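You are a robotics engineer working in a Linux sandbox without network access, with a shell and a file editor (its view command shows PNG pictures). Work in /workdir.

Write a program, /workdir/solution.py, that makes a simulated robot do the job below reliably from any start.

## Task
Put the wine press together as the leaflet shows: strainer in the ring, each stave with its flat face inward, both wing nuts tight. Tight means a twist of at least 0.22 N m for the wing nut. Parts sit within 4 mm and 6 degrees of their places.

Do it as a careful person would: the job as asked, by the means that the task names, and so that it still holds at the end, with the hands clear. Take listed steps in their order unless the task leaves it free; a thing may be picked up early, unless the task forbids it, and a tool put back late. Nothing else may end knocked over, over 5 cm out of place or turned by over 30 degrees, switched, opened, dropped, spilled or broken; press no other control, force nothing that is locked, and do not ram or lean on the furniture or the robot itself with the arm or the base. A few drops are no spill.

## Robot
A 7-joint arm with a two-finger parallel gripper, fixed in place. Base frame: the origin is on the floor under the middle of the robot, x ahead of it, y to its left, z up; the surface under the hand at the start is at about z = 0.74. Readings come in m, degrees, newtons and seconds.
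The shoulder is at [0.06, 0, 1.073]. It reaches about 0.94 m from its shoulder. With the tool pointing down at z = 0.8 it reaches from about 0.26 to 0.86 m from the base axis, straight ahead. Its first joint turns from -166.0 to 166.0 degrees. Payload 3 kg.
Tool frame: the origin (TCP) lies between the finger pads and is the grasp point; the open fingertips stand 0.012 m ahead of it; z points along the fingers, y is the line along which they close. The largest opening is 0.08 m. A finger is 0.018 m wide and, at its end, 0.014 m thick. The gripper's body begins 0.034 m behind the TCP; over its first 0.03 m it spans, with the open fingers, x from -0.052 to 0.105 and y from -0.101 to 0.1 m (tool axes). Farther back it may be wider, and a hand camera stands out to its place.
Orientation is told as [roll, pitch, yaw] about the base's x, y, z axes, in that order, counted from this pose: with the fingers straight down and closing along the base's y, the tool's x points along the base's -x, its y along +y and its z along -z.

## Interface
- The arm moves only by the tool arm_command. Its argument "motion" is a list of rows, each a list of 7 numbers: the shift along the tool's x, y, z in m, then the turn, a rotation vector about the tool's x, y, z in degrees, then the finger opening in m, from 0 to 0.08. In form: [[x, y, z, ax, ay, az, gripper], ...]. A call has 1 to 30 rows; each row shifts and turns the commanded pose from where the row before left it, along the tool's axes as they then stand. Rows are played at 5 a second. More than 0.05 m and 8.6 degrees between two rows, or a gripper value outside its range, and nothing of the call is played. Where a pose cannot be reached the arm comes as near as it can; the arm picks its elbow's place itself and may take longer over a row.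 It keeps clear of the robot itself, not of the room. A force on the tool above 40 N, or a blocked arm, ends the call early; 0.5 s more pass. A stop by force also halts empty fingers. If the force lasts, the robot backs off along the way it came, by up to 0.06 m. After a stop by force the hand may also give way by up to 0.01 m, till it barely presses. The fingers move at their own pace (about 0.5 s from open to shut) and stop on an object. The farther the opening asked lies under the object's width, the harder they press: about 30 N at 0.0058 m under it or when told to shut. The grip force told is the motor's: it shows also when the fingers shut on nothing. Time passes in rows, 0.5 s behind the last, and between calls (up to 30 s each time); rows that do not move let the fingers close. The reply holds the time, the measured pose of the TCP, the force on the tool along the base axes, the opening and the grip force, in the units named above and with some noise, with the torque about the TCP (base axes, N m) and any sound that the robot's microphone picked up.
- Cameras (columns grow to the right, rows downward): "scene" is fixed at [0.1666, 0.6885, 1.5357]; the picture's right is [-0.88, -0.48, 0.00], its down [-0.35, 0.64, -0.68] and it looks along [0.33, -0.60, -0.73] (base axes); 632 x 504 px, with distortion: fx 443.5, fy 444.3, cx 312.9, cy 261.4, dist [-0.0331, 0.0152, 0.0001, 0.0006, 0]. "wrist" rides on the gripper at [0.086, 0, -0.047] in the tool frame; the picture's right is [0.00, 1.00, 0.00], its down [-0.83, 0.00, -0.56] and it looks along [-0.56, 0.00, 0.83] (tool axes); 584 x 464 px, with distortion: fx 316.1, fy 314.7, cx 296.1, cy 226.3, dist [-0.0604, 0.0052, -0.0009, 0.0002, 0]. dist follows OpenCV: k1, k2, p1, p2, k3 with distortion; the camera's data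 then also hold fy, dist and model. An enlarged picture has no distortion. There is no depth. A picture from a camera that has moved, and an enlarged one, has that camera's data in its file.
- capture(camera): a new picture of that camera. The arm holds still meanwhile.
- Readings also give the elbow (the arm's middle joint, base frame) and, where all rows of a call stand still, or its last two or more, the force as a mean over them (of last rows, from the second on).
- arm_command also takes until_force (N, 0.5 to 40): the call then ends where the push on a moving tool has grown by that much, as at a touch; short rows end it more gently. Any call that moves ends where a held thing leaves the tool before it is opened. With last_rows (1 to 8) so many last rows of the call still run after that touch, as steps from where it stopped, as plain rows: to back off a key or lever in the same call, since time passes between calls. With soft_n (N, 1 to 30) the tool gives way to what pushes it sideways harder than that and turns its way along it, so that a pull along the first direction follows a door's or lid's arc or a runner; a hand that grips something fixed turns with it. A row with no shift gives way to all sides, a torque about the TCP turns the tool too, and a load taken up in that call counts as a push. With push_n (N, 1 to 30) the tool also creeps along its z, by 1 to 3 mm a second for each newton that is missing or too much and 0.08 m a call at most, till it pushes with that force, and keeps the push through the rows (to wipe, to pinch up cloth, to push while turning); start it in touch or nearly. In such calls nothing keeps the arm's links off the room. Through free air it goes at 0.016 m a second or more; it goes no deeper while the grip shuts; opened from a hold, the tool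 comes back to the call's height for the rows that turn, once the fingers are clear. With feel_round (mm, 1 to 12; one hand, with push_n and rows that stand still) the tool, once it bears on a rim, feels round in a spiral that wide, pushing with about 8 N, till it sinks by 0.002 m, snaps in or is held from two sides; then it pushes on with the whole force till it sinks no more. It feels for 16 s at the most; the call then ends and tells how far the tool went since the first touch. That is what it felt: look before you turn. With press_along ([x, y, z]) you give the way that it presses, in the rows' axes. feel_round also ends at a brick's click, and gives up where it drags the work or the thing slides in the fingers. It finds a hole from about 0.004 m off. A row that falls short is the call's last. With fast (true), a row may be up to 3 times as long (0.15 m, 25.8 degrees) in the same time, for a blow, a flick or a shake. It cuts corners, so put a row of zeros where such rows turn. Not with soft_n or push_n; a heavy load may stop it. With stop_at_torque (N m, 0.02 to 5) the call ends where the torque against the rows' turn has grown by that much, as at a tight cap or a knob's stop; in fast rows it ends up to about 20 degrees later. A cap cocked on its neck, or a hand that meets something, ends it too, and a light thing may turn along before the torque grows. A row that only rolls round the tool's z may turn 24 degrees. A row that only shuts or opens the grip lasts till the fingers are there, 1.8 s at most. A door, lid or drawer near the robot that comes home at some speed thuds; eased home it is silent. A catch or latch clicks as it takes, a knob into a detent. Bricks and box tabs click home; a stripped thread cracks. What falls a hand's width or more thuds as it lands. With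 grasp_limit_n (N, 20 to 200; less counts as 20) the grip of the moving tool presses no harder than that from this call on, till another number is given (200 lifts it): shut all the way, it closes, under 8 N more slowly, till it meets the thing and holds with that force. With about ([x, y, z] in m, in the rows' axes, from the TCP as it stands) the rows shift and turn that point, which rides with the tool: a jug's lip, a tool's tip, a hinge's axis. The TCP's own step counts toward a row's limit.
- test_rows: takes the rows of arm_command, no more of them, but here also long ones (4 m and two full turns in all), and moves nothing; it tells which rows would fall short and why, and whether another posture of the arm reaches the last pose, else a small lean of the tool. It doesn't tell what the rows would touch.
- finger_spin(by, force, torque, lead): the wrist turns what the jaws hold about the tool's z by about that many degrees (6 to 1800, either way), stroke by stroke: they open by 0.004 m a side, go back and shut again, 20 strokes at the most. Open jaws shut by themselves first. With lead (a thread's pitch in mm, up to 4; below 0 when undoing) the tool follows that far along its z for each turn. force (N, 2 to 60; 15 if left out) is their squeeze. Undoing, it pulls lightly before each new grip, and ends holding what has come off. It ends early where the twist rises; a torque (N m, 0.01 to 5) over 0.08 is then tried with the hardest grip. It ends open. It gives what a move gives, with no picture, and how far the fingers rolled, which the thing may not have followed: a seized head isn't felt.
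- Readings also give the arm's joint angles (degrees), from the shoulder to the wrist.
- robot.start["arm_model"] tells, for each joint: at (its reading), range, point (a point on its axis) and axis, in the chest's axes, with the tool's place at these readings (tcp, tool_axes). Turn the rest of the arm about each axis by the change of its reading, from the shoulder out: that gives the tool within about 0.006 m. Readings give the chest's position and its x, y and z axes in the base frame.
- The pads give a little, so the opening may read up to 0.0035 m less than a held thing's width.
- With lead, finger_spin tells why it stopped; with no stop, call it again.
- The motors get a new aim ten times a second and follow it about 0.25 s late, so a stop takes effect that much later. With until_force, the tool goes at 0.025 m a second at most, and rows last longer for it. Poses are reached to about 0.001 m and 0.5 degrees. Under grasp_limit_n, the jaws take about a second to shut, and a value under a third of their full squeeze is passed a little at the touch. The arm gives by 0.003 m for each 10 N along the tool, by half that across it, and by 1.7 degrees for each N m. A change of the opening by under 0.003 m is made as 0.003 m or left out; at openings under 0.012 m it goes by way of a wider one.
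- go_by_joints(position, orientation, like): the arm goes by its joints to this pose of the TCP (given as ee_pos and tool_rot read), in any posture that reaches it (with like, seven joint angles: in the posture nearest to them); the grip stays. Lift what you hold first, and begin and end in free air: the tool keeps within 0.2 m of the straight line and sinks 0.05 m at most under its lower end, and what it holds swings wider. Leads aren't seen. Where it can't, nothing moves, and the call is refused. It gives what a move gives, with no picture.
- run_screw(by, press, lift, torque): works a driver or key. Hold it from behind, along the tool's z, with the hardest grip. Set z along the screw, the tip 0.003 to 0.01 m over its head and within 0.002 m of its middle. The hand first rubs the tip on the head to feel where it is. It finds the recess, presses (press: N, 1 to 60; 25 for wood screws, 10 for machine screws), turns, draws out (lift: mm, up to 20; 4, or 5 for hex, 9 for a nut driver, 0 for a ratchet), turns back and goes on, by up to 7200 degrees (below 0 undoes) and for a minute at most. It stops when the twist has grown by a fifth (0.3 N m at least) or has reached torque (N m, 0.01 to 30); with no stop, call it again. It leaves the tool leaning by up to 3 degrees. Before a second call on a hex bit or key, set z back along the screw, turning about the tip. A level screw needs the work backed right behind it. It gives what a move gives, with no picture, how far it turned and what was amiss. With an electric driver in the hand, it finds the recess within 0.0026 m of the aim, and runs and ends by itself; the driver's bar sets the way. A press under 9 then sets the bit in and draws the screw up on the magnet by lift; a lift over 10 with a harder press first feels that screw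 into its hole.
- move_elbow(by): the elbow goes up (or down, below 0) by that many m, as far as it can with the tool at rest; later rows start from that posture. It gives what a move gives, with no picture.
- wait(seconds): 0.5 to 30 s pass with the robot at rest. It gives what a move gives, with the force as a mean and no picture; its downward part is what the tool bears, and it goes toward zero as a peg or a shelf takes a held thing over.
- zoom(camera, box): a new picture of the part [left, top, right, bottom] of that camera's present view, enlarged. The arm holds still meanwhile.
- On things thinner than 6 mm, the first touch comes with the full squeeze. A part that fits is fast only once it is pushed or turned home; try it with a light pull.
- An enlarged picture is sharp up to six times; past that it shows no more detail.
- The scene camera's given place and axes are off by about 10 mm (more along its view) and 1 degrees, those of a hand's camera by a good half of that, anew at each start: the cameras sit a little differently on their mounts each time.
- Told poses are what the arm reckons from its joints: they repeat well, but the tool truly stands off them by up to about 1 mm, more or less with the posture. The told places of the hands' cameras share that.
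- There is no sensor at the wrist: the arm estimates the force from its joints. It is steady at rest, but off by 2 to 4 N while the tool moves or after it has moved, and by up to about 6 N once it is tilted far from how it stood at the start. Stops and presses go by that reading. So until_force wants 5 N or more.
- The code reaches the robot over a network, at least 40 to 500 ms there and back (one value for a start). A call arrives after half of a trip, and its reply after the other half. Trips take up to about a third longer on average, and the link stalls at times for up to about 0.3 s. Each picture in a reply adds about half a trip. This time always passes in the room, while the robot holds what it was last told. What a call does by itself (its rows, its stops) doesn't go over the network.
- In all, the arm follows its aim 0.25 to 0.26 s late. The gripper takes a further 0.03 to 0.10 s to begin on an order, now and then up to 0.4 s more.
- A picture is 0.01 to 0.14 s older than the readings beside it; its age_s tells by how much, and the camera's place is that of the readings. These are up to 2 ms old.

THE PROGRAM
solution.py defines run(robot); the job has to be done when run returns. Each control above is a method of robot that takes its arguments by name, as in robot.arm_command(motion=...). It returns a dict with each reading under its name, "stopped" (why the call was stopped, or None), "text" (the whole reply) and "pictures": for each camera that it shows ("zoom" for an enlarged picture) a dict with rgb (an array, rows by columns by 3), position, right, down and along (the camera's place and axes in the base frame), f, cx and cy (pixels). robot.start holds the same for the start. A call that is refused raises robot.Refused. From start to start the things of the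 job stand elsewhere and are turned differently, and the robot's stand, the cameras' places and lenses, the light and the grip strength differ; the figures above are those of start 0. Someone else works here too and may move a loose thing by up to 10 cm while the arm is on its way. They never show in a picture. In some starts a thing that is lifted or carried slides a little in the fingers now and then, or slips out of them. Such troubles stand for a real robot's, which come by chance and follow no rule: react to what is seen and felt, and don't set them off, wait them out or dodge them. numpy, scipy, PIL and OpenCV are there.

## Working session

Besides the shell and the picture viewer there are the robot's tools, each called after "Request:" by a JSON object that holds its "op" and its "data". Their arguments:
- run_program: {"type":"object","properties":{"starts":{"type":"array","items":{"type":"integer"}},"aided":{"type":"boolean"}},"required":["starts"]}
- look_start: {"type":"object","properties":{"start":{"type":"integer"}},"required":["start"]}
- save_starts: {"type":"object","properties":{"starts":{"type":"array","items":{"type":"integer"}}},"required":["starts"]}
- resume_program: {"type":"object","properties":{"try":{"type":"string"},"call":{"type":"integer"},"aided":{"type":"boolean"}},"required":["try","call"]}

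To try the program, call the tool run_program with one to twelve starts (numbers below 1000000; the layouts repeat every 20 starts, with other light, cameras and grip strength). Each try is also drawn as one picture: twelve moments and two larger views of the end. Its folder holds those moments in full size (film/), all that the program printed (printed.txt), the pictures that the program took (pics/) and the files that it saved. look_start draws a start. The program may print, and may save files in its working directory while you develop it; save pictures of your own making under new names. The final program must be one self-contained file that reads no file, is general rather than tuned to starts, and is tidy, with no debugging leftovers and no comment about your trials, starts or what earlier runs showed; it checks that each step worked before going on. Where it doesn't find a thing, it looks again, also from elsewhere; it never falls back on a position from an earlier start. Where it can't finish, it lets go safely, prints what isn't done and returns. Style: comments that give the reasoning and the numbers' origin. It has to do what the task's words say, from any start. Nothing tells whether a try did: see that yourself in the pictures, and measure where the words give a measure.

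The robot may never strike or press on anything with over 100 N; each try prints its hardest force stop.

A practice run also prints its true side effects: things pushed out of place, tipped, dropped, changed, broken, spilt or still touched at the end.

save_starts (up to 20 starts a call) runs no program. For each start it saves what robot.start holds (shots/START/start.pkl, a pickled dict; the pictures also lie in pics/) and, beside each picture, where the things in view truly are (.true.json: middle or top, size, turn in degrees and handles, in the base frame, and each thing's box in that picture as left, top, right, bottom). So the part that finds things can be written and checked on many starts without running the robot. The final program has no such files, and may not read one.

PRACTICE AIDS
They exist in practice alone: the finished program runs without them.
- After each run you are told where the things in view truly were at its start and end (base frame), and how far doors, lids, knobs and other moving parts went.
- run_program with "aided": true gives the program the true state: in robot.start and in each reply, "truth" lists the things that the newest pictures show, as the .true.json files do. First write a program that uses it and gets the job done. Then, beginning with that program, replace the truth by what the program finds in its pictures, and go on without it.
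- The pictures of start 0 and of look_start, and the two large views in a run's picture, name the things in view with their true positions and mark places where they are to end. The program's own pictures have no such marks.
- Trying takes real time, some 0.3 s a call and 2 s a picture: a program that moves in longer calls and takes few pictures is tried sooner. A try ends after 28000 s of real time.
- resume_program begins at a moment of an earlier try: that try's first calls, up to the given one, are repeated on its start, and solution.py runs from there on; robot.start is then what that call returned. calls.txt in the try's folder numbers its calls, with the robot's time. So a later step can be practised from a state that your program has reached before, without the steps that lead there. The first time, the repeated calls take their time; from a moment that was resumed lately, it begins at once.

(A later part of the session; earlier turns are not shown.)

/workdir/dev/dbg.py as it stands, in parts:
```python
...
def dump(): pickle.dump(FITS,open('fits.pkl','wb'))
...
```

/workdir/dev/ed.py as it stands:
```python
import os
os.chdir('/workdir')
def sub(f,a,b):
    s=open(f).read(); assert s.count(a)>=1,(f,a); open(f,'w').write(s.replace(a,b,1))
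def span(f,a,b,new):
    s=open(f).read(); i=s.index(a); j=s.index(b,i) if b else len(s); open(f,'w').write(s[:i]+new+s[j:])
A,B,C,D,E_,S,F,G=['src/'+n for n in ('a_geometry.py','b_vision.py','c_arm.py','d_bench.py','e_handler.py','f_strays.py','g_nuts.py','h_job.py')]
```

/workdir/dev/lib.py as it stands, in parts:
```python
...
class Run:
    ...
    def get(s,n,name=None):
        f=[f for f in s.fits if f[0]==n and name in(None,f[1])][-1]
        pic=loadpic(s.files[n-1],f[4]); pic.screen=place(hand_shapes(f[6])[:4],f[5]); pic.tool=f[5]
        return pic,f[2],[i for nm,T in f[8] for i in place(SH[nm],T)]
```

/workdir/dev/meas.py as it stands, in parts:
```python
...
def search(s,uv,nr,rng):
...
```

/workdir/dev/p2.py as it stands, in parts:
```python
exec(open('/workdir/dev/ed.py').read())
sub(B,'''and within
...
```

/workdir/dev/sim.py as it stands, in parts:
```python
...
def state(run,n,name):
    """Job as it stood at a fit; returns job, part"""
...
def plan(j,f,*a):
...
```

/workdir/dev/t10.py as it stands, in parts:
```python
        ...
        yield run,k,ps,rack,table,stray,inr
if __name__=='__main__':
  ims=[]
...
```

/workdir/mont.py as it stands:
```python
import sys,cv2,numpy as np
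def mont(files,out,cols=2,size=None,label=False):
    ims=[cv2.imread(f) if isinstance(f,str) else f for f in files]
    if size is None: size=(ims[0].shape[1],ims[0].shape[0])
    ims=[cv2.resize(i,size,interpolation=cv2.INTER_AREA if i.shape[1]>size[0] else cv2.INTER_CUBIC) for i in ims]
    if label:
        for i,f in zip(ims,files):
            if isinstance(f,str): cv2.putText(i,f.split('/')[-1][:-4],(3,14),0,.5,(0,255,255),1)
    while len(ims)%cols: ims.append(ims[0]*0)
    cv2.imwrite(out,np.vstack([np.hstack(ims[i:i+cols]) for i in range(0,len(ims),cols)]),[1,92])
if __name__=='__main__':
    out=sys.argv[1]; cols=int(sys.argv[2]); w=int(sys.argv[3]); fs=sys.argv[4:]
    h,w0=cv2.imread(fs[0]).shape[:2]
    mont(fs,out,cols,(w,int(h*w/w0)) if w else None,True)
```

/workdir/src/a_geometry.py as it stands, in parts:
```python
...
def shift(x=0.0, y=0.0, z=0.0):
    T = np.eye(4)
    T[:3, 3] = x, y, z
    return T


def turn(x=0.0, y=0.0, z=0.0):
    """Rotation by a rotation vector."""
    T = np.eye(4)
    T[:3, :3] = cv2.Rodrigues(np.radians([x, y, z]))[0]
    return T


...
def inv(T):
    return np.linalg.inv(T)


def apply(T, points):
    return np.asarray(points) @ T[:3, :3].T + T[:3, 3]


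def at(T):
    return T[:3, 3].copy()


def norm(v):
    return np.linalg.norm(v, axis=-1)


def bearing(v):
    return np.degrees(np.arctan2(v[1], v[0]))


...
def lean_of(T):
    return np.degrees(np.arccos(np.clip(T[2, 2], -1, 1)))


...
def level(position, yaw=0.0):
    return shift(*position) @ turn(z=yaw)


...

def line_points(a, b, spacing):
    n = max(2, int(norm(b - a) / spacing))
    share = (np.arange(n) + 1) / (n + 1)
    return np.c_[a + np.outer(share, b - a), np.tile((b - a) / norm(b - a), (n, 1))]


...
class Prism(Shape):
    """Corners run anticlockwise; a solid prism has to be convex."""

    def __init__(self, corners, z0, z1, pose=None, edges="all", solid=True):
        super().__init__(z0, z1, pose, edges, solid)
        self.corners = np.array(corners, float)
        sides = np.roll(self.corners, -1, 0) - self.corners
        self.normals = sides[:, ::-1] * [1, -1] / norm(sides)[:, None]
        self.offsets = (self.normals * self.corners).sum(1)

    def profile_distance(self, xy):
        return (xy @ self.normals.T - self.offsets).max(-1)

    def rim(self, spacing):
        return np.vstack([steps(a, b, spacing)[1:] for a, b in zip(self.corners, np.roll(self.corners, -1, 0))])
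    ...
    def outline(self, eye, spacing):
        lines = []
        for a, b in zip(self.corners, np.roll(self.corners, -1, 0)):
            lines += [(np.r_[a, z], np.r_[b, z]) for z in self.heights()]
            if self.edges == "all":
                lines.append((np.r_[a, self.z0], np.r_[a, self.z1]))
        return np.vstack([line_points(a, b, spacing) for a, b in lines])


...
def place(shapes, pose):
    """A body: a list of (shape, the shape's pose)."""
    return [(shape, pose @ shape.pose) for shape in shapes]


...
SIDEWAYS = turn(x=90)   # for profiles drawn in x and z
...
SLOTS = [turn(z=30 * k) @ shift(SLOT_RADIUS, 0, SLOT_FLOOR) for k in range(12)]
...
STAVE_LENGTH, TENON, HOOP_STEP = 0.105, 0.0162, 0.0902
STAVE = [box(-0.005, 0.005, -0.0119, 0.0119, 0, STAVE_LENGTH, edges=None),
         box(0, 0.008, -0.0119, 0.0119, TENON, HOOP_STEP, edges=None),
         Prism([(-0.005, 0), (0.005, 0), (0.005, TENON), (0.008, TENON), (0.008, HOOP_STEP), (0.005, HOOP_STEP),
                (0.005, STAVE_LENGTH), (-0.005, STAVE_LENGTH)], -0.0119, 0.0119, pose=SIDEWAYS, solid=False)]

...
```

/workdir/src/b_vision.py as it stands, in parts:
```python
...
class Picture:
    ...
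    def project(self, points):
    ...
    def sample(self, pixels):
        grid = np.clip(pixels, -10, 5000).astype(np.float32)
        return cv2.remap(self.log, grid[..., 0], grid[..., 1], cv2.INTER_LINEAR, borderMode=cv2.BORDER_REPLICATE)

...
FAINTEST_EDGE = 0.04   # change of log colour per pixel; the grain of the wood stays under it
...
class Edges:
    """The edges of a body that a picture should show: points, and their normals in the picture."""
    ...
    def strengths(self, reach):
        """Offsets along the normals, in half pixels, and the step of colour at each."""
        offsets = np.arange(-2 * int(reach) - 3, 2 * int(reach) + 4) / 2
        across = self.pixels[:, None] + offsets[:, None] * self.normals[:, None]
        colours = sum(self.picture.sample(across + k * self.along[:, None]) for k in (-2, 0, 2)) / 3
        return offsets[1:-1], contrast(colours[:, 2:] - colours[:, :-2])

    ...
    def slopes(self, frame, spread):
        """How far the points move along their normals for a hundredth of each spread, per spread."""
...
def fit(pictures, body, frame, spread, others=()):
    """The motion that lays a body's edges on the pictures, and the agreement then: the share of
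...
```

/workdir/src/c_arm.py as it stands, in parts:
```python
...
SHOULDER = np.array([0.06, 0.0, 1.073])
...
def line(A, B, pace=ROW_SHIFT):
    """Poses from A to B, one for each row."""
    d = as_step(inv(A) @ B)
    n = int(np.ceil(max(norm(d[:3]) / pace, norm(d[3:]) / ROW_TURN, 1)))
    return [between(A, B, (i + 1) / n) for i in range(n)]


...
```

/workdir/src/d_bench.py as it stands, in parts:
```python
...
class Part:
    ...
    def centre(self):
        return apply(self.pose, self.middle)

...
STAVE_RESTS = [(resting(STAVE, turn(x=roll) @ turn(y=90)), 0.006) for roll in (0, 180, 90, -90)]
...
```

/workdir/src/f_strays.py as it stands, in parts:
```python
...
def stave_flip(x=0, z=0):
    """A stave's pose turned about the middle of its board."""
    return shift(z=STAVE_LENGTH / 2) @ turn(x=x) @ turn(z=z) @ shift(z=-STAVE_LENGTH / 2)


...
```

```bash
cd /workdir && grep "  fit " runs/025_start15/log.txt | awk '$1>1045 && $1<1052' | tail -2 | cut -c1-150; cat > dev/t14.py <<'EOF'
from sim import *
R=Run('025_start15'); n=[f[0] for f in R.fits if f[1]=='stave' and abs(f[2][0,3]-0.2706)<.11 and abs(lean_of(f[2])-90)<3 and f[2][2,3]<.75][0]
j,p=state('025_start15',n,'stave'); print(n,p.centre(),j.table)
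c=p.centre()*[1,1,0]+[0,0,j.table]
for k,(rest,_) in enumerate(STAVE_RESTS[:3]):
  for yaw in range(0,360,45):
    p.pose=level(c,yaw+bearing(c-SHOULDER))@rest
    print(k,yaw,end=''); plan(j,j.set_down,p)
EOF
cd dev && python3 t14.py | cut -c1-200
```

```text
1050.1   fit 296_stave pic 199  0.9 [-0.1  0.   0.2][-0.1 -0.  -0. ] [[0.3755 0.3635 0.746 ] yaw -91.4 lean 90.0]
1050.1   fit 297_stave pic 200  0.86 [ 0.2 -0.3 -0.3][0.  0.1 0.4] [[0.3758 0.3632 0.7454] yaw 72.7 lean 89.9]
198 [0.3229 0.3638 0.747 ] 0.7402975145559645
0 0  options 6048 0.7 s cost 0 open 0.033800000000000004 [[0.47, 0.0, 0.0, 30.0], [0.45, 97.25, 59.52, 7.58]]
0 45  options 6048 0.4 s cost 0 open 0.033800000000000004 [[0.47, 42.91, -20.42, 21.97], [0.45, 67.17, 55.3, -23.28]]
0 90  options 6048 0.4 s cost 0 open 0.033800000000000004 [[0.45, 86.93, -29.96, 1.61], [0.45, 67.17, 55.3, -23.28]]
0 135  options 6048 0.5 s cost 0 open 0.033800000000000004 [[0.43, 132.74, -22.03, -20.36], [0.45, 67.17, 55.3, -23.28]]
0 180  options 6048 0.5 s cost 100 open 0.033800000000000004 [[0.45, 180.0, 0.0, 0.0], [0.45, -54.0, -0.0, -0.0]]
0 225  options 6048 1.6 s cost 100 open 0.033800000000000004 [[0.45, 45.0, 0.0, 0.0], [0.45, 126.0, 0.0, 0.0]]
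0 270  options 6048 0.8 s cost 0 open 0.033800000000000004 [[0.45, -86.93, 29.96, 1.61], [0.45, 67.17, 55.3, -23.28]]
0 315  options 6048 3.8 s cost 100 open 0.033800000000000004 [[0.45, 135.0, 0.0, 0.0], [0.45, 126.0, 0.0, 0.0]]
1 0  options 6048 0.7 s cost 0 open 0.033800000000000004 [[0.47, 0.0, -0.0, 30.0], [0.44, 67.52, 55.44, -22.94]]
1 45  options 6048 0.4 s cost 0 open 0.033800000000000004 [[0.47, 42.91, -20.42, 21.97], [0.44, 67.52, 55.44, -22.94]]
1 90  options 6048 0.5 s cost 0 open 0.033800000000000004 [[0.45, 86.93, -29.96, 1.61], [0.44, 67.52, 55.44, -22.94]]
1 135  options 6048 0.5 s cost 0 open 0.033800000000000004 [[0.43, 132.74, -22.03, -20.36], [0.44, 67.52, 55.44, -22.94]]
1 180  options 6048 0.5 s cost 100 open 0.033800000000000004 [[0.45, 180.0, 0.0, -0.0], [0.45, -54.0, -0.0, 0.0]]
1 225  options 6048 1.5 s cost 100 open 0.033800000000000004 [[0.45, 45.0, 0.0, -0.0], [0.45, 126.0, 0.0, 0.0]]
1 270  options 6048 0.8 s cost 0 open 0.033800000000000004 [[0.45, -86.93, 29.96, 1.61], [0.44, 67.52, 55.44, -22.94]]
1 315  options 6048 3.5 s cost 100 open 0.033800000000000004 [[0.45, 135.0, 0.0, 0.0], [0.45, 126.0, 0.0, 0.0]]
2 0  options 6048 0.7 s cost 0 open 0.023 [[0.47, 0.0, 0.0, 30.0], [0.48, 85.35, 59.8, -4.87]]
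2 45  options 6048 0.5 s cost 0 open 0.023 [[0.47, 42.91, -20.42, 21.97], [0.48, 85.35, 59.8, -4.87]]
2 90  options 6048 0.4 s cost 0 open 0.023 [[0.45, 86.93, -29.96, 1.61], [0.48, 85.35, 59.8, -4.87]]
2 135  options 6048 0.4 s cost 0 open 0.023 [[0.43, 132.74, -22.03, -20.36], [0.48, 85.35, 59.8, -4.87]]
2 180  options 6048 0.5 s cost 100 open 0.023 [[0.45, 180.0, 0.0, 0.0], [0.48, -66.0, -0.0, 0.0]]
2 225  options 6048 0.9 s cost 10 open 0.023 [[0.43, 47.41, 22.09, -20.3], [0.49, 23.5, -23.92, 55.02]]
2 270  options 6048 0.8 s cost 0 open 0.023 [[0.45, -86.93, 29.96, 1.61], [0.48, 85.35, 59.8, -4.87]]
2 315  options 6048 2.1 s cost 0 open 0.023 [[0.47, -42.91, 20.42, 21.97], [0.48, 85.35, 59.8, -4.87]]
```

```bash
cd /workdir && python3 mont.py v/a.jpg 3 584 runs/025_start6/084_stave.jpg runs/025_start6/089_stave.jpg runs/025_start6/091_stave.jpg runs/025_start6/092_stave.jpg runs/025_start6/090_ring.jpg runs/025_start6/121_stave.jpg; grep "  fit " runs/025_start6/log.txt | awk '$1>315 && $1<377' | cut -c1-150
```

```text
 315.3   fit 084_stave pic 57 HELD 0.71 [-0.3 -0.1 -0.3][-1.   0.3 -0. ] [[0.5149 0.3306 0.9504] yaw -16.5 lean 0.8]
 315.3   fit 085_pan pic 58  0.95 [-0.3  0.1 -0.1][0.  0.  0.1] [[0.4603 0.3457 0.7393] yaw -136.0 lean 0.0]
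 315.3   fit 086_rack pic 58  0.88 [-0.5  0.7 -0.3][ 0.   0.  -0.1] [[0.7273 0.2801 0.7399] yaw 25.9 lean 0.0]
 315.3   fit 087_crossbar pic 58  0.86 [-1.  -0.5 -0.1][ 0.   0.  -0.2] [[0.3319 0.6696 0.7397] yaw 148.2 lean 0.0]
 315.3   fit 088_ring pic 59  0.94 [0.9 0.  0. ][-0.   0.   0.2] [[0.4608 0.3466 0.7854] yaw -46.0 lean 0.2]
 324.7   fit 089_stave pic 60 HELD 0.86 [-0.1  0.4 -1. ][ 0.   0.2 -0. ] [[0.516  0.3314 0.8123] yaw -16.0 lean 0.4]
 324.7   fit 090_ring pic 61  0.91 [ 0.2 -0.6  0.1][-0.  0.  0.] [[0.4609 0.346  0.7855] yaw -46.0 lean 0.2]
 330.3   fit 091_stave pic 62 HELD 0.86 [-0.5  0.2 -0.1][ 0.2  0.2 -0. ] [[0.516  0.3303 0.8032] yaw -16.0 lean 0.3]
 334.6   fit 092_stave pic 63 HELD 0.85 [1.  2.5 0.4][ 1.5  0.  -0. ] [[0.5161 0.3332 0.8133] yaw -16.0 lean 1.8]
 334.6   fit 093_ring pic 64  0.91 [ 0.1  0.2 -0.2][ 0. -0. -0.] [[0.461  0.3462 0.7853] yaw -46.0 lean 0.2]
 340.5   fit 094_stave pic 65 HELD 0.86 [-1.3 -3.2  0.5][-1.7  0.1 -0.1] [[0.514  0.3278 0.8041] yaw -16.1 lean 1.4]
 345.1   fit 095_stave pic 66 HELD 0.84 [ 0.3  0.2 -0.1][ 0.2 -0.1 -0. ] [[0.5163 0.3318 0.8116] yaw -16.0 lean 0.6]
 345.1   fit 096_ring pic 67  0.9 [-0.1 -0.  -0. ][-0.  0.  0.] [[0.4609 0.3462 0.7853] yaw -46.0 lean 0.2]
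 350.5   fit 097_stave pic 68 HELD 0.8 [-0.2 -0.8  0.1][-0.7 -0.  -0. ] [[0.5169 0.33   0.804 ] yaw -16.1 lean 0.5]
 354.8   fit 098_stave pic 69 HELD 0.8 [ 0.4  1.1 -0.2][ 0.8 -0.   0. ] [[0.5161 0.3312 0.8124] yaw -16.1 lean 1.0]
 354.8   fit 099_ring pic 70  0.9 [0.1 0.1 0.1][ 0. -0. -0.] [[0.4611 0.3463 0.7854] yaw -46.0 lean 0.2]
 360.4   fit 100_stave pic 71 HELD 0.9 [0.3 1.8 0.2][ 0.9  0.1 -0. ] [[0.5152 0.3323 0.8039] yaw -16.1 lean 1.1]
 364.8   fit 101_stave pic 72 HELD 0.85 [-0.9 -2.7  0.3][-1.4  0.  -0.1] [[0.5152 0.3277 0.8122] yaw -16.1 lean 1.4]
 364.8   fit 102_ring pic 73  0.91 [-0.3 -0.3  0.2][-0.  0.  0.] [[0.4608 0.346  0.7855] yaw -46.0 lean 0.2]
 369.9   fit 103_stave pic 74 HELD 0.79 [ 0.8  2.6 -0.3][1.6 0.  0. ] [[0.5168 0.3339 0.7886] yaw -16.1 lean 1.8]
 376.2   fit 104_stave pic 75  0.95 [-0.   0.7 -0.1][0.3 0.2 0.3] [[0.5156 0.3309 0.7894] yaw -15.7 lean 0.5]
 376.2   fit 105_stave pic 75  0.94 [-0.2  0.5 -4.9][1.  0.3 0.3] [[0.5154 0.3308 0.7906] yaw -15.7 lean 1.2]
```

View /workdir/v/a.jpg

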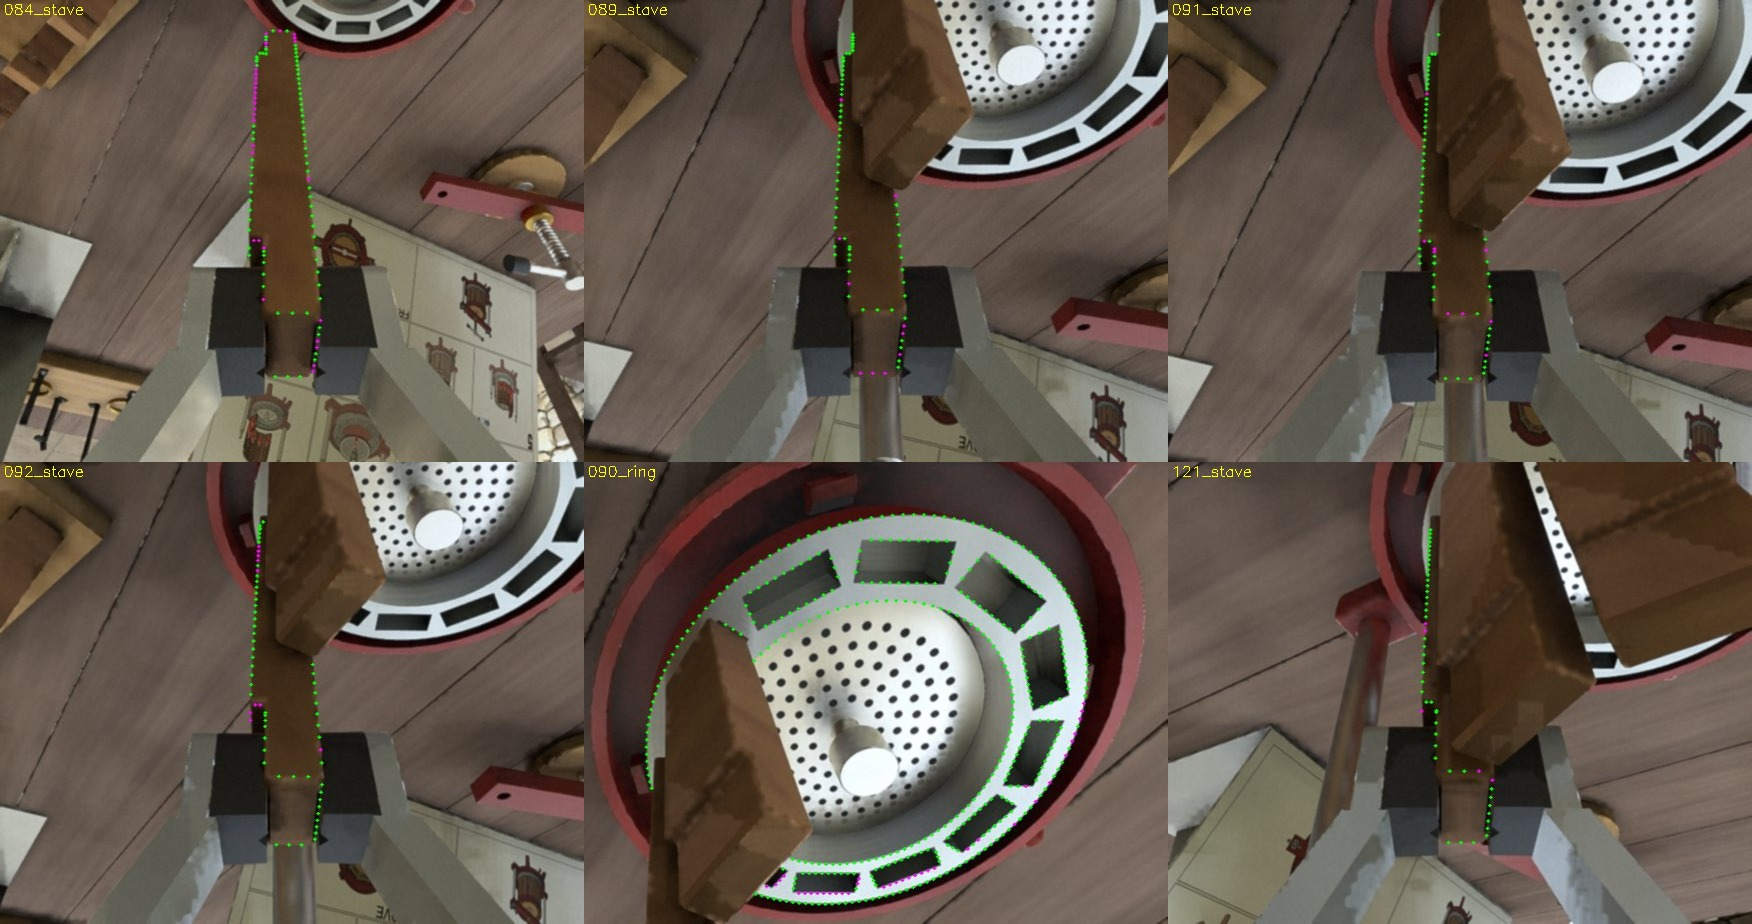

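```bash
cd /workdir && cat > dev/t15.py <<'EOF'
from lib import *
import re
data=[]
for name in ('023_start6','023_start11','025_start6','025_start15'):
    R=Run(name); L=open(R.dir+'/log.txt').read().split('\n')
    pri={}
    for l in L:
        m=re.search(r'_stave pic (\d+) HELD \S+ \[(.*?)\]\[(.*?)\]',l)
        if m and int(m[1]) not in pri: pri[int(m[1])]=(np.array(m[2].split(),float)/1e3,np.array(m[3].split(),float))
    seq=[]
    for i,f in enumerate(R.fits):
        if f[1]=='stave' and f[7]:
            if not seq or seq[-1][0]!=f[0]: seq.append(f)
        elif f[1]=='stave' and seq:
            if abs(f[2][2,3]-.7895)<.003 and lean_of(f[2])<3 and lean_of(seq[0][2])<5 and len(seq)>=3:
                ring=[T for n,T in f[8] if n=='ring'][0]; slot=min((ring@s for s in SLOTS),key=lambda T:norm(at(T)-at(f[2])))
                d,r=pri[seq[0][0]]; P0=seq[0][2]@inv(turn(*r)); P0[:3,3]=at(seq[0][2])-d
                data.append((R,seq,inv(seq[0][5])@P0,inv(seq[-1][5])@slot))
            seq=[]
print(len(data))
def err(g,truth): return (at(inv(truth)@g)*1e3)
def show(name,E): E=np.array(E); print(f'{name:28s} x {E[:,0].mean():.2f}+-{E[:,0].std():.2f}  y {E[:,1].mean():.2f}+-{E[:,1].std():.2f} max {abs(E[:,1]).max():.1f}', E[:,1].round(1))
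show('grip',[err(g,t) for R,s,g,t in data])
show('old aloft',[err(inv(s[0][5])@s[0][2],t) for R,s,g,t in data])
show('old hover',[err(inv(s[1][5])@s[1][2],t) for R,s,g,t in data])
lp=line_points
for few in (2,8):
    def line_points(a,b,spacing):
        n=max(few,int(norm(b-a)/spacing)); share=(np.arange(n)+1)/(n+1)
        return np.c_[a+np.outer(share,b-a),np.tile((b-a)/norm(b-a),(n,1))]
    for sp in ([.0015,.0007,.002,.2,2.5,.2],[.0003,.0005,.0003,.2,1.5,.2],[.0003,.0005,.0003,.2,.7,.2],[.0001,.0005,.0001,.2,.7,.2]):
        E=[];S=[]
        for R,s,g,t in data:
            pic,_,oth=R.get(s[0][0],'stave'); tool=s[0][5]
            m,sh=fit([pic],place(STAVE,tool@g),tool,sp,oth); E.append(err(inv(tool)@m@tool@g,t)); S.append(sh)
        show(f'{few} {sp[0]} {sp[4]} {np.mean(S):.2f} {np.min(S):.2f}',E)
EOF
cd dev && python3 t15.py | cut -c1-330
```

```text
Traceback (most recent call last):
  File "/workdir/dev/t15.py", line 5, in <module>
    R=Run(name); L=open(R.dir+'/log.txt').read().split('\n')
  File "/workdir/dev/lib.py", line 18, in __init__
    s.dir=glob.glob(f'/workdir/runs/{name}*')[0]; s.fits=pickle.load(open(s.dir+'/fits.pkl','rb'))
                                                                     ~~~~^^^^^^^^^^^^^^^^^^^^^^^^
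FileNotFoundError: [Errno 2] No such file or directory: '/workdir/runs/023_start11/fits.pkl'
```

```bash
cd /workdir/dev && ls ../runs/*/fits.pkl | tail -22 | tr '\n' ' '; sed -i "s/'023_start6','023_start11',/'023_start6','019_start2',/" t15.py && python3 t15.py | cut -c1-330
```

```text
../runs/017_start0/fits.pkl ../runs/018_start0/fits.pkl ../runs/018_start11/fits.pkl ../runs/018_start2/fits.pkl ../runs/019_start11/fits.pkl ../runs/019_start2/fits.pkl ../runs/020_start11/fits.pkl ../runs/020_start16/fits.pkl ../runs/022_start12/fits.pkl ../runs/022_start4/fits.pkl ../runs/023_start6/fits.pkl ../runs/025_start15/fits.pkl ../runs/025_start6/fits.pkl 29
grip                         x 0.02+-0.62  y 0.26+-1.08 max 2.8 [ 0.9  2.   1.3 -0.3 -1.3  0.3 -1.  -1.1 -0.2  2.8  0.1  1.8 -0.2  2.1 -0.4  0.2 -0.3  1.1 -0.8 -1.   1.7 -0.2  0.3 -0.4 -1.3 -0.1  1.  -0.4  0.6]
old aloft                    x -0.08+-0.54  y -0.10+-1.43 max 5.7 [ 0.1  1.2  1.9  0.1 -0.7  0.5 -0.7 -0.6 -0.1  1.1  0.3  0.3  0.6  2.  -0.2 -0.2 -0.  -1.4  0.5 -0.4  0.5  0.1 -0.3 -0.2 -0.1  0.3 -5.7 -3.1  1.5]
old hover                    x -0.01+-0.49  y 0.15+-0.87 max 2.5 [-0.3  0.1  2.5  0.3 -0.6  0.6 -0.5 -0.2 -0.3  0.7 -0.3 -0.1  0.6  2.4 -0.   0.1  0.2 -1.8  0.5 -0.8  0.4 -0.  -0.5 -0.6 -0.5 -0.4  0.8  0.7  1.4]
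2 0.0015 2.5 0.81 0.68       x -0.08+-0.54  y -0.11+-1.43 max 5.7 [ 0.1  1.3  1.8  0.4 -0.6  0.4 -0.6 -0.5 -0.4  1.1  0.3  0.3  0.6  1.9 -0.2 -0.3 -0.  -1.5  0.5 -0.6  0.3 -0.1 -0.3 -0.2 -0.1  0.3 -5.7 -3.1  1.5]
2 0.0003 1.5 0.77 0.54       x -0.08+-0.55  y 0.08+-1.09 max 2.7 [ 0.2  2.2  1.6 -0.2 -0.6  0.5 -0.6 -0.6 -0.   1.5 -0.7  0.8  0.7  1.9 -0.2 -0.1 -0.1 -1.6  0.6 -0.7  0.4 -0.1 -2.  -0.2 -0.2  0.2  0.9 -2.7  1.4]
2 0.0003 0.7 0.77 0.55       x -0.08+-0.56  y 0.29+-0.82 max 2.2 [ 0.4  2.2  1.6 -0.2 -0.7  0.7 -0.6 -0.7 -0.   1.5  0.1  0.9  0.7  2.  -0.2 -0.1 -0.  -0.8  0.3 -0.7  0.6  0.   0.1 -0.2 -0.3  0.2  0.9 -0.5  1.3]
2 0.0001 0.7 0.76 0.50       x -0.09+-0.56  y 0.27+-0.83 max 2.2 [ 0.3  2.2  1.7 -0.4 -0.6  0.7 -0.6 -0.9 -0.   1.6  0.2  1.   0.8  2.  -0.3  0.   0.1 -0.7  0.2 -0.7  0.3 -0.1 -0.  -0.2 -0.4  0.2  0.9 -0.6  1.1]
8 0.0015 2.5 0.81 0.68       x -0.08+-0.54  y -0.11+-1.43 max 5.7 [ 0.1  1.3  1.8  0.4 -0.6  0.4 -0.6 -0.5 -0.4  1.1  0.3  0.3  0.6  1.9 -0.2 -0.3 -0.  -1.5  0.5 -0.6  0.3 -0.1 -0.3 -0.2 -0.1  0.3 -5.7 -3.1  1.5]
8 0.0003 1.5 0.77 0.54       x -0.08+-0.55  y 0.08+-1.09 max 2.7 [ 0.2  2.2  1.6 -0.2 -0.6  0.5 -0.6 -0.6 -0.   1.5 -0.7  0.8  0.7  1.9 -0.2 -0.1 -0.1 -1.6  0.6 -0.7  0.4 -0.1 -2.  -0.2 -0.2  0.2  0.9 -2.7  1.4]
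8 0.0003 0.7 0.77 0.55       x -0.08+-0.56  y 0.29+-0.82 max 2.2 [ 0.4  2.2  1.6 -0.2 -0.7  0.7 -0.6 -0.7 -0.   1.5  0.1  0.9  0.7  2.  -0.2 -0.1 -0.  -0.8  0.3 -0.7  0.6  0.   0.1 -0.2 -0.3  0.2  0.9 -0.5  1.3]
8 0.0001 0.7 0.76 0.50       x -0.09+-0.56  y 0.27+-0.83 max 2.2 [ 0.3  2.2  1.7 -0.4 -0.6  0.7 -0.6 -0.9 -0.   1.6  0.2  1.   0.8  2.  -0.3  0.   0.1 -0.7  0.2 -0.7  0.3 -0.1 -0.  -0.2 -0.4  0.2  0.9 -0.6  1.1]
```

```bash
cd /workdir/dev && sed -i 's/^    for sp in (\[.0015/    import lib; lib.line_points=line_points\n    for sp in ([.0015/; s/for few in (2,8)/for few in (5,10)/' t15.py && python3 t15.py | cut -c1-330 | tail -8
```

```text
5 0.0015 2.5 0.81 0.67       x -0.08+-0.54  y 0.20+-0.76 max 1.9 [-0.   1.3  1.7  0.  -0.6  0.2 -0.9 -0.4 -0.4  1.2  0.3  0.3  0.6  1.9 -0.3 -0.3 -0.1 -1.5  0.6 -0.5  0.4 -0.  -0.2 -0.2 -0.1  0.3  1.   0.1  1.5]
5 0.0003 1.5 0.77 0.55       x -0.09+-0.56  y 0.22+-0.91 max 2.2 [ 0.   2.1  1.6 -0.2 -0.7  0.2 -0.6 -0.4  0.   1.5  0.1  0.9  0.7  1.9 -0.2 -0.1 -0.1 -1.   0.7 -0.7  0.4 -0.  -2.2 -0.2 -0.1  0.3  1.   0.1  1.5]
5 0.0003 0.7 0.77 0.55       x -0.09+-0.56  y 0.23+-0.88 max 2.1 [ 0.1  2.1  1.5 -0.2 -0.7  0.3 -0.6 -0.5  0.   1.5  0.1  0.9  0.7  1.9 -0.2 -0.1 -0.1 -0.9  0.6 -0.7  0.5 -0.  -1.9 -0.2 -0.2  0.2  1.   0.1  1.4]
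5 0.0001 0.7 0.75 0.54       x -0.09+-0.56  y 0.23+-0.91 max 2.3 [ 0.2  2.3  1.6 -0.4 -0.6  0.5 -0.6 -0.8  0.1  1.5  0.1  1.   0.8  2.  -0.3  0.   0.1 -0.8  0.3 -0.7  0.3 -0.  -2.  -0.1 -0.4  0.2  0.9  0.1  1.2]
10 0.0015 2.5 0.80 0.67      x -0.10+-0.55  y 0.20+-0.74 max 1.8 [-0.1  1.2  1.6  0.  -0.6  0.1 -0.5 -0.5 -0.3  1.2  0.2  0.8  0.7  1.8 -0.3 -0.3 -0.1 -1.5  0.4 -0.6  0.4  0.  -0.2 -0.2 -0.1  0.3  1.   0.2  1.5]
10 0.0003 1.5 0.76 0.56      x -0.10+-0.55  y 0.20+-0.89 max 2.2 [-0.   1.8  1.5 -0.1 -0.7  0.1 -0.5 -0.5  0.   1.4  0.2  0.9  0.7  1.9 -0.3 -0.1 -0.1 -1.2  0.8 -0.5  0.4 -0.  -2.2 -0.2 -0.1  0.3  1.   0.1  1.5]
10 0.0003 0.7 0.76 0.54      x -0.11+-0.55  y 0.22+-0.90 max 2.2 [-0.   2.   1.5 -0.1 -0.7  0.2 -0.6 -0.5  0.   1.4  0.2  0.9  0.7  1.9 -0.3 -0.1 -0.1 -0.9  0.7 -0.6  0.5 -0.  -2.2 -0.2 -0.2  0.2  1.1  0.1  1.5]
10 0.0001 0.7 0.73 0.54      x -0.11+-0.56  y 0.23+-0.93 max 2.3 [ 0.1  2.3  1.6 -0.5 -0.7  0.5 -0.6 -0.6  0.1  1.5  0.2  1.   0.8  1.9 -0.4 -0.   0.  -0.8  0.7 -0.6  0.3 -0.  -2.2 -0.1 -0.4  0.2  0.9  0.1  1.2]
```

```bash
cd /workdir && cat > /tmp/e.py <<'EOF'
exec(open('/workdir/dev/ed.py').read())
sub(A,'''def line_points(a, b, spacing):
    n = max(2, int(norm(b - a) / spacing))
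''','''def line_points(a, b, spacing, wanted=0):
    """Points along a line, with its direction.  To have as many as wanted they may be four times as close."""
    n = max(2, int(norm(b - a) / spacing), min(wanted, int(4 * norm(b - a) / spacing)))
''')
sub(A,'''    """Corners run anticlockwise; a solid prism has to be convex."""

    def __init__(self, corners, z0, z1, pose=None, edges="all", solid=True):
        super().__init__(z0, z1, pose, edges, solid)
        self.corners = np.array(corners, float)
''','''    """Corners run anticlockwise; a solid prism has to be convex.  wanted is the number of points
    for short edges that are to have a say beside the long ones."""

    def __init__(self, corners, z0, z1, pose=None, edges="all", solid=True, wanted=0):
        super().__init__(z0, z1, pose, edges, solid)
        self.corners, self.wanted = np.array(corners, float), wanted
''')
sub(A,"line_points(a, b, spacing) for a, b in lines","line_points(a, b, spacing, self.wanted) for a, b in lines")
sub(A,"-0.0119, 0.0119, pose=SIDEWAYS, solid=False)]","-0.0119, 0.0119, SIDEWAYS, solid=False, wanted=10)]")
EOF
python3 /tmp/e.py; cat > dev/t16.py <<'EOF'
from lib import *
import re
cases=[]
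for name in ('025_start6','025_start15'):
    R=Run(name); L=open(R.dir+'/log.txt').read().split('\n')
    for i,l in enumerate(L):
        if 'TRUTH' in l:
            ns=[int(m[1]) for k in L[max(0,i-16):i] for m in [re.search(r'_stave pic (\d+) ',k)] if m]
            ns=sorted(set(ns))[-3:]
            m=re.search(r'lean ([\d.]+)\]',l); tilt=int(re.search(r'\), (\d+),',l)[1]); bel=float(m[1])
            f=[f for f in R.fits if f[0]==ns[-1] and f[1]=='stave'][-2]
            pose=f[2]
            if abs(lean_of(pose)-tilt)>abs(180-lean_of(pose)-tilt): pose=pose@stave_flip(x=180)
            pics=[R.get(n,'stave') for n in ns]
            cases.append((name,l[:7],tilt,bel,pose,pics))
pickle.dump([(c[0],c[1],c[2]) for c in cases],open('/tmp/cases.pkl','wb'))
def lead(pose,pic,oth):
    m,_=fit([pic],place(STAVE,pose),pose@shift(0,0,.05),[.0004,.0004,0,.3,.3,.5],oth); pose=m@pose
    e=Edges(pic,place(STAVE,pose),oth); h=apply(inv(pose),e.points)[:,2]
    rate=e.slopes(pose,np.array([0,0,.001,0,0,0]))[:,0]
    o,g=e.strengths(30); g=g/(g+3*FAINTEST_EDGE)
    ts=np.arange(-30,31)/10
    prof=np.array([np.interp(r*ts,o,gi) for r,gi in zip(rate,g)])
    prof-=prof.mean(1,keepdims=True)
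    ends,stepz=[prof[np.isclose(h[:,None],c,atol=1e-5).any(1)].sum(0) for c in ([0,STAVE_LENGTH],[TENON,HOOP_STEP])]
    # symmetric about the panel
    return ts,ends,stepz
if __name__=='__main__':
  import matplotlib; matplotlib.use('agg'); import matplotlib.pyplot as plt
  fig,ax=plt.subplots(len(cases)//2+1,6,figsize=(18,2*(len(cases)//2+1))); ax=ax.reshape(-1,3)
  for a,(name,t,tilt,bel,pose,pics) in zip(ax,cases):
    out=[]
    for b,(pic,_,oth) in zip(a,pics):
        ts,e,s=lead(pose,pic,oth); b.plot(ts,e,ts,s); b.set_title(f'{name[4:]} {t} {tilt}',fontsize=8)
        out.append([(e+s)[14:-14].max(),(e[14:]+s[:-14])[7:-7].max(),(e[:-14]+s[14:])[7:-7].max()])
    print(name,t,tilt,bel,np.sum(out,0).round(1),np.round(out,1).tolist())
  fig.tight_layout(); fig.savefig('/workdir/v/a.png',dpi=80)
EOF
cd dev && python3 t16.py
```

```text
Traceback (most recent call last):
  File "/workdir/dev/t16.py", line 29, in <module>
    import matplotlib; matplotlib.use('agg'); import matplotlib.pyplot as plt
    ^^^^^^^^^^^^^^^^^
ModuleNotFoundError: No module named 'matplotlib'
```

```bash
cd /workdir/dev && python3 - <<'EOF'
s=open('t16.py').read(); s=s[:s.index("if __name__")]+'''if __name__=='__main__':
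  rows=[]
  for (name,t,tilt,bel,pose,pics) in cases:
    out=[];tiles=[]
    for (pic,_,oth) in pics:
        ts,e,s=lead(pose,pic,oth); im=np.full((110,290,3),255,np.uint8)
        for v,c in((e,(255,0,0)),(s,(0,0,255))): cv2.polylines(im,[np.c_[145+ts*45,70-v*8].astype(np.int32)],False,c,1,cv2.LINE_AA)
        cv2.line(im,(145,0),(145,110),(200,200,200)); cv2.putText(im,f'{name[4:]} {t} {tilt}',(2,10),0,.35,(0,0,0)); tiles.append(im)
        out.append([(e+s)[14:-14].max(),(e[14:]+s[:-14])[7:-7].max(),(e[:-14]+s[14:])[7:-7].max()])
    rows.append(np.hstack(tiles))
    print(name,t,tilt,bel,np.sum(out,0).round(1),np.round(out,1).tolist())
  rows+=[rows[0]*0]*(len(rows)%2); cv2.imwrite('/workdir/v/a.png',np.hstack([np.vstack(rows[:len(rows)//2]),np.vstack(rows[len(rows)//2:])]))
'''
open('t16.py','w').write(s)
EOF
python3 t16.py
```

```text
025_start6  687.9  102 102.5 [53.4 59.9 51.1] [[10.0, 13.1, 10.5], [20.7, 22.1, 18.4], [22.7, 24.7, 22.2]]
025_start6  805.2  0 0.4 [1.9 1.8 2.1] [[0.6, 0.4, 0.8], [0.3, 0.3, 0.1], [1.1, 1.1, 1.1]]
025_start6  917.1  90 89.6 [32.2 31.2 28.3] [[19.2, 18.1, 15.3], [7.5, 7.5, 7.5], [5.5, 5.5, 5.5]]
025_start6 1009.3  0 179.1 [23.3 21.3 17.7] [[6.7, 6.9, 4.8], [9.5, 7.3, 5.7], [7.1, 7.1, 7.1]]
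025_start6 1098.0  5 4.7 [24.9 26.6 21.4] [[9.0, 9.0, 9.0], [6.5, 12.4, 4.5], [9.4, 5.2, 7.9]]
025_start6 1219.4  0 0.3 [26.4 24.3 22.9] [[9.0, 7.2, 7.6], [9.4, 9.1, 7.4], [8.0, 8.0, 8.0]]
025_start6 1330.1  0 0.3 [33.3 30.2 30.5] [[13.0, 8.1, 11.3], [8.2, 10.1, 7.1], [12.0, 12.0, 12.0]]
025_start6 1425.8  90 90.1 [59.2 58.2 51.7] [[19.5, 18.8, 16.9], [14.7, 14.2, 14.7], [25.0, 25.2, 20.1]]
025_start6 1518.5  0 0.1 [40.2 37.8 33. ] [[11.2, 11.2, 11.2], [9.8, 12.6, 8.4], [19.2, 14.0, 13.4]]
025_start6 1589.8  5 174.6 [34.2 34.7 30.2] [[16.0, 12.9, 14.3], [7.0, 10.7, 4.7], [11.2, 11.2, 11.2]]
025_start6 1793.2  90 90.1 [62.5 68.7 35. ] [[20.4, 23.7, 10.8], [15.4, 18.0, 10.0], [26.7, 27.0, 14.2]]
025_start15  729.8  5 5.4 [44.8 40.4 31.9] [[19.4, 15.9, 11.1], [11.7, 10.8, 7.1], [13.7, 13.7, 13.7]]
025_start15  813.1  92 91.7 [67.1 66.1 49.2] [[24.0, 23.6, 14.9], [18.8, 14.3, 13.7], [24.4, 28.2, 20.5]]
025_start15  891.9  102 101.9 [62.9 63.  57.5] [[20.7, 20.5, 17.1], [12.1, 12.0, 11.8], [30.1, 30.4, 28.6]]
025_start15  994.3  90 90.0 [70.9 68.3 34.6] [[26.3, 23.8, 12.5], [14.7, 18.2, 7.1], [29.9, 26.3, 15.0]]
025_start15 1050.1  90 90.0 [67.2 69.  37.2] [[26.3, 23.9, 10.4], [12.1, 16.3, 10.6], [28.9, 28.8, 16.1]]
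025_start15 1106.7  90 90.0 [70.  61.4 34.7] [[23.3, 20.0, 11.1], [18.0, 12.3, 8.2], [28.7, 29.1, 15.5]]
025_start15 1162.0  90 90.1 [76.5 73.6 41.7] [[26.2, 27.8, 14.9], [19.1, 19.0, 11.5], [31.3, 26.8, 15.4]]
025_start15 1218.0  90 90.0 [74.1 74.6 38.6] [[26.4, 26.3, 13.1], [19.9, 21.1, 10.6], [27.9, 27.2, 14.9]]
025_start15 1275.3  90 90.1 [76.4 73.6 41.5] [[28.7, 27.1, 15.2], [16.8, 18.6, 11.1], [30.9, 27.9, 15.2]]
025_start15 1331.9  90 90.0 [77.3 74.2 40.7] [[28.6, 27.4, 16.6], [19.4, 20.4, 9.4], [29.3, 26.3, 14.7]]
```

View /workdir/v/a.png

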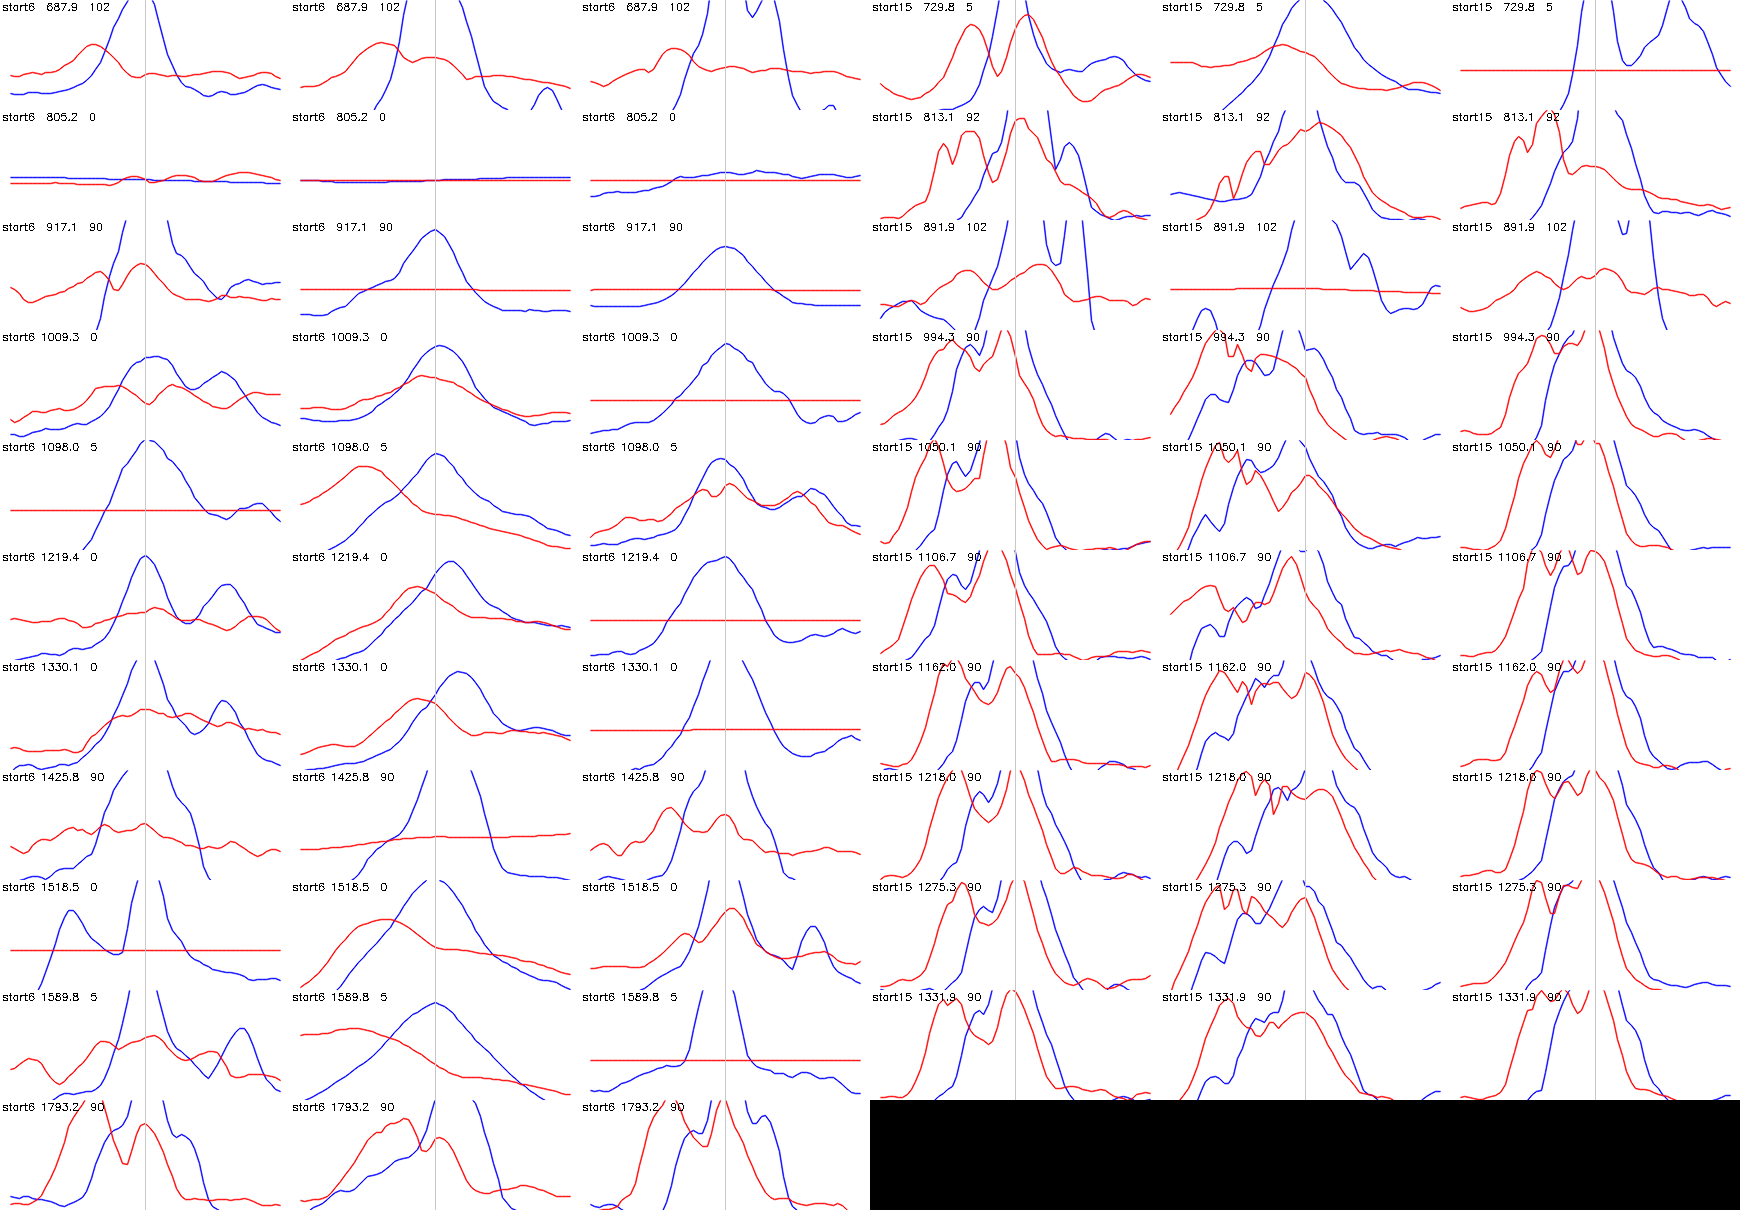

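```bash
cd /workdir/dev && cat > t17.py <<'EOF'
from t16 import *
tiles=[]
for (name,t,tilt,bel,pose,pics) in cases:
    if t.strip() not in('1106.7','1793.2','994.3','813.1'): continue
    for (pic,_,oth) in pics[::2]:
        m,_=fit([pic],place(STAVE,pose),pose@shift(0,0,.05),[.0004,.0004,.001,.3,.3,.5],oth); P=m@pose
        # rectify the side face nearest to the camera
        side=np.sign(apply(inv(P),pic.eye)[1])*.0119
        z,x=np.meshgrid(np.arange(-.004,.109,.000125),np.arange(-.007,.011,.000125))
        im=np.clip(np.exp(pic.sample(pic.project(apply(P,np.stack([x,0*x+side,z],-1)))))-16,0,255)[:,:,::-1]
        im=np.clip(im*1.6,0,255).astype(np.uint8).copy()
        for zz in (0,TENON,HOOP_STEP,STAVE_LENGTH): cv2.line(im,(int((zz+.004)*8000),0),(int((zz+.004)*8000),12),(0,255,0)); cv2.line(im,(int((zz+.004)*8000),132),(int((zz+.004)*8000),144),(0,255,0))
        tiles.append(im)
cv2.imwrite('/workdir/v/a.png',np.vstack(tiles))
EOF
python3 t17.py
```

```text
(no output)
```

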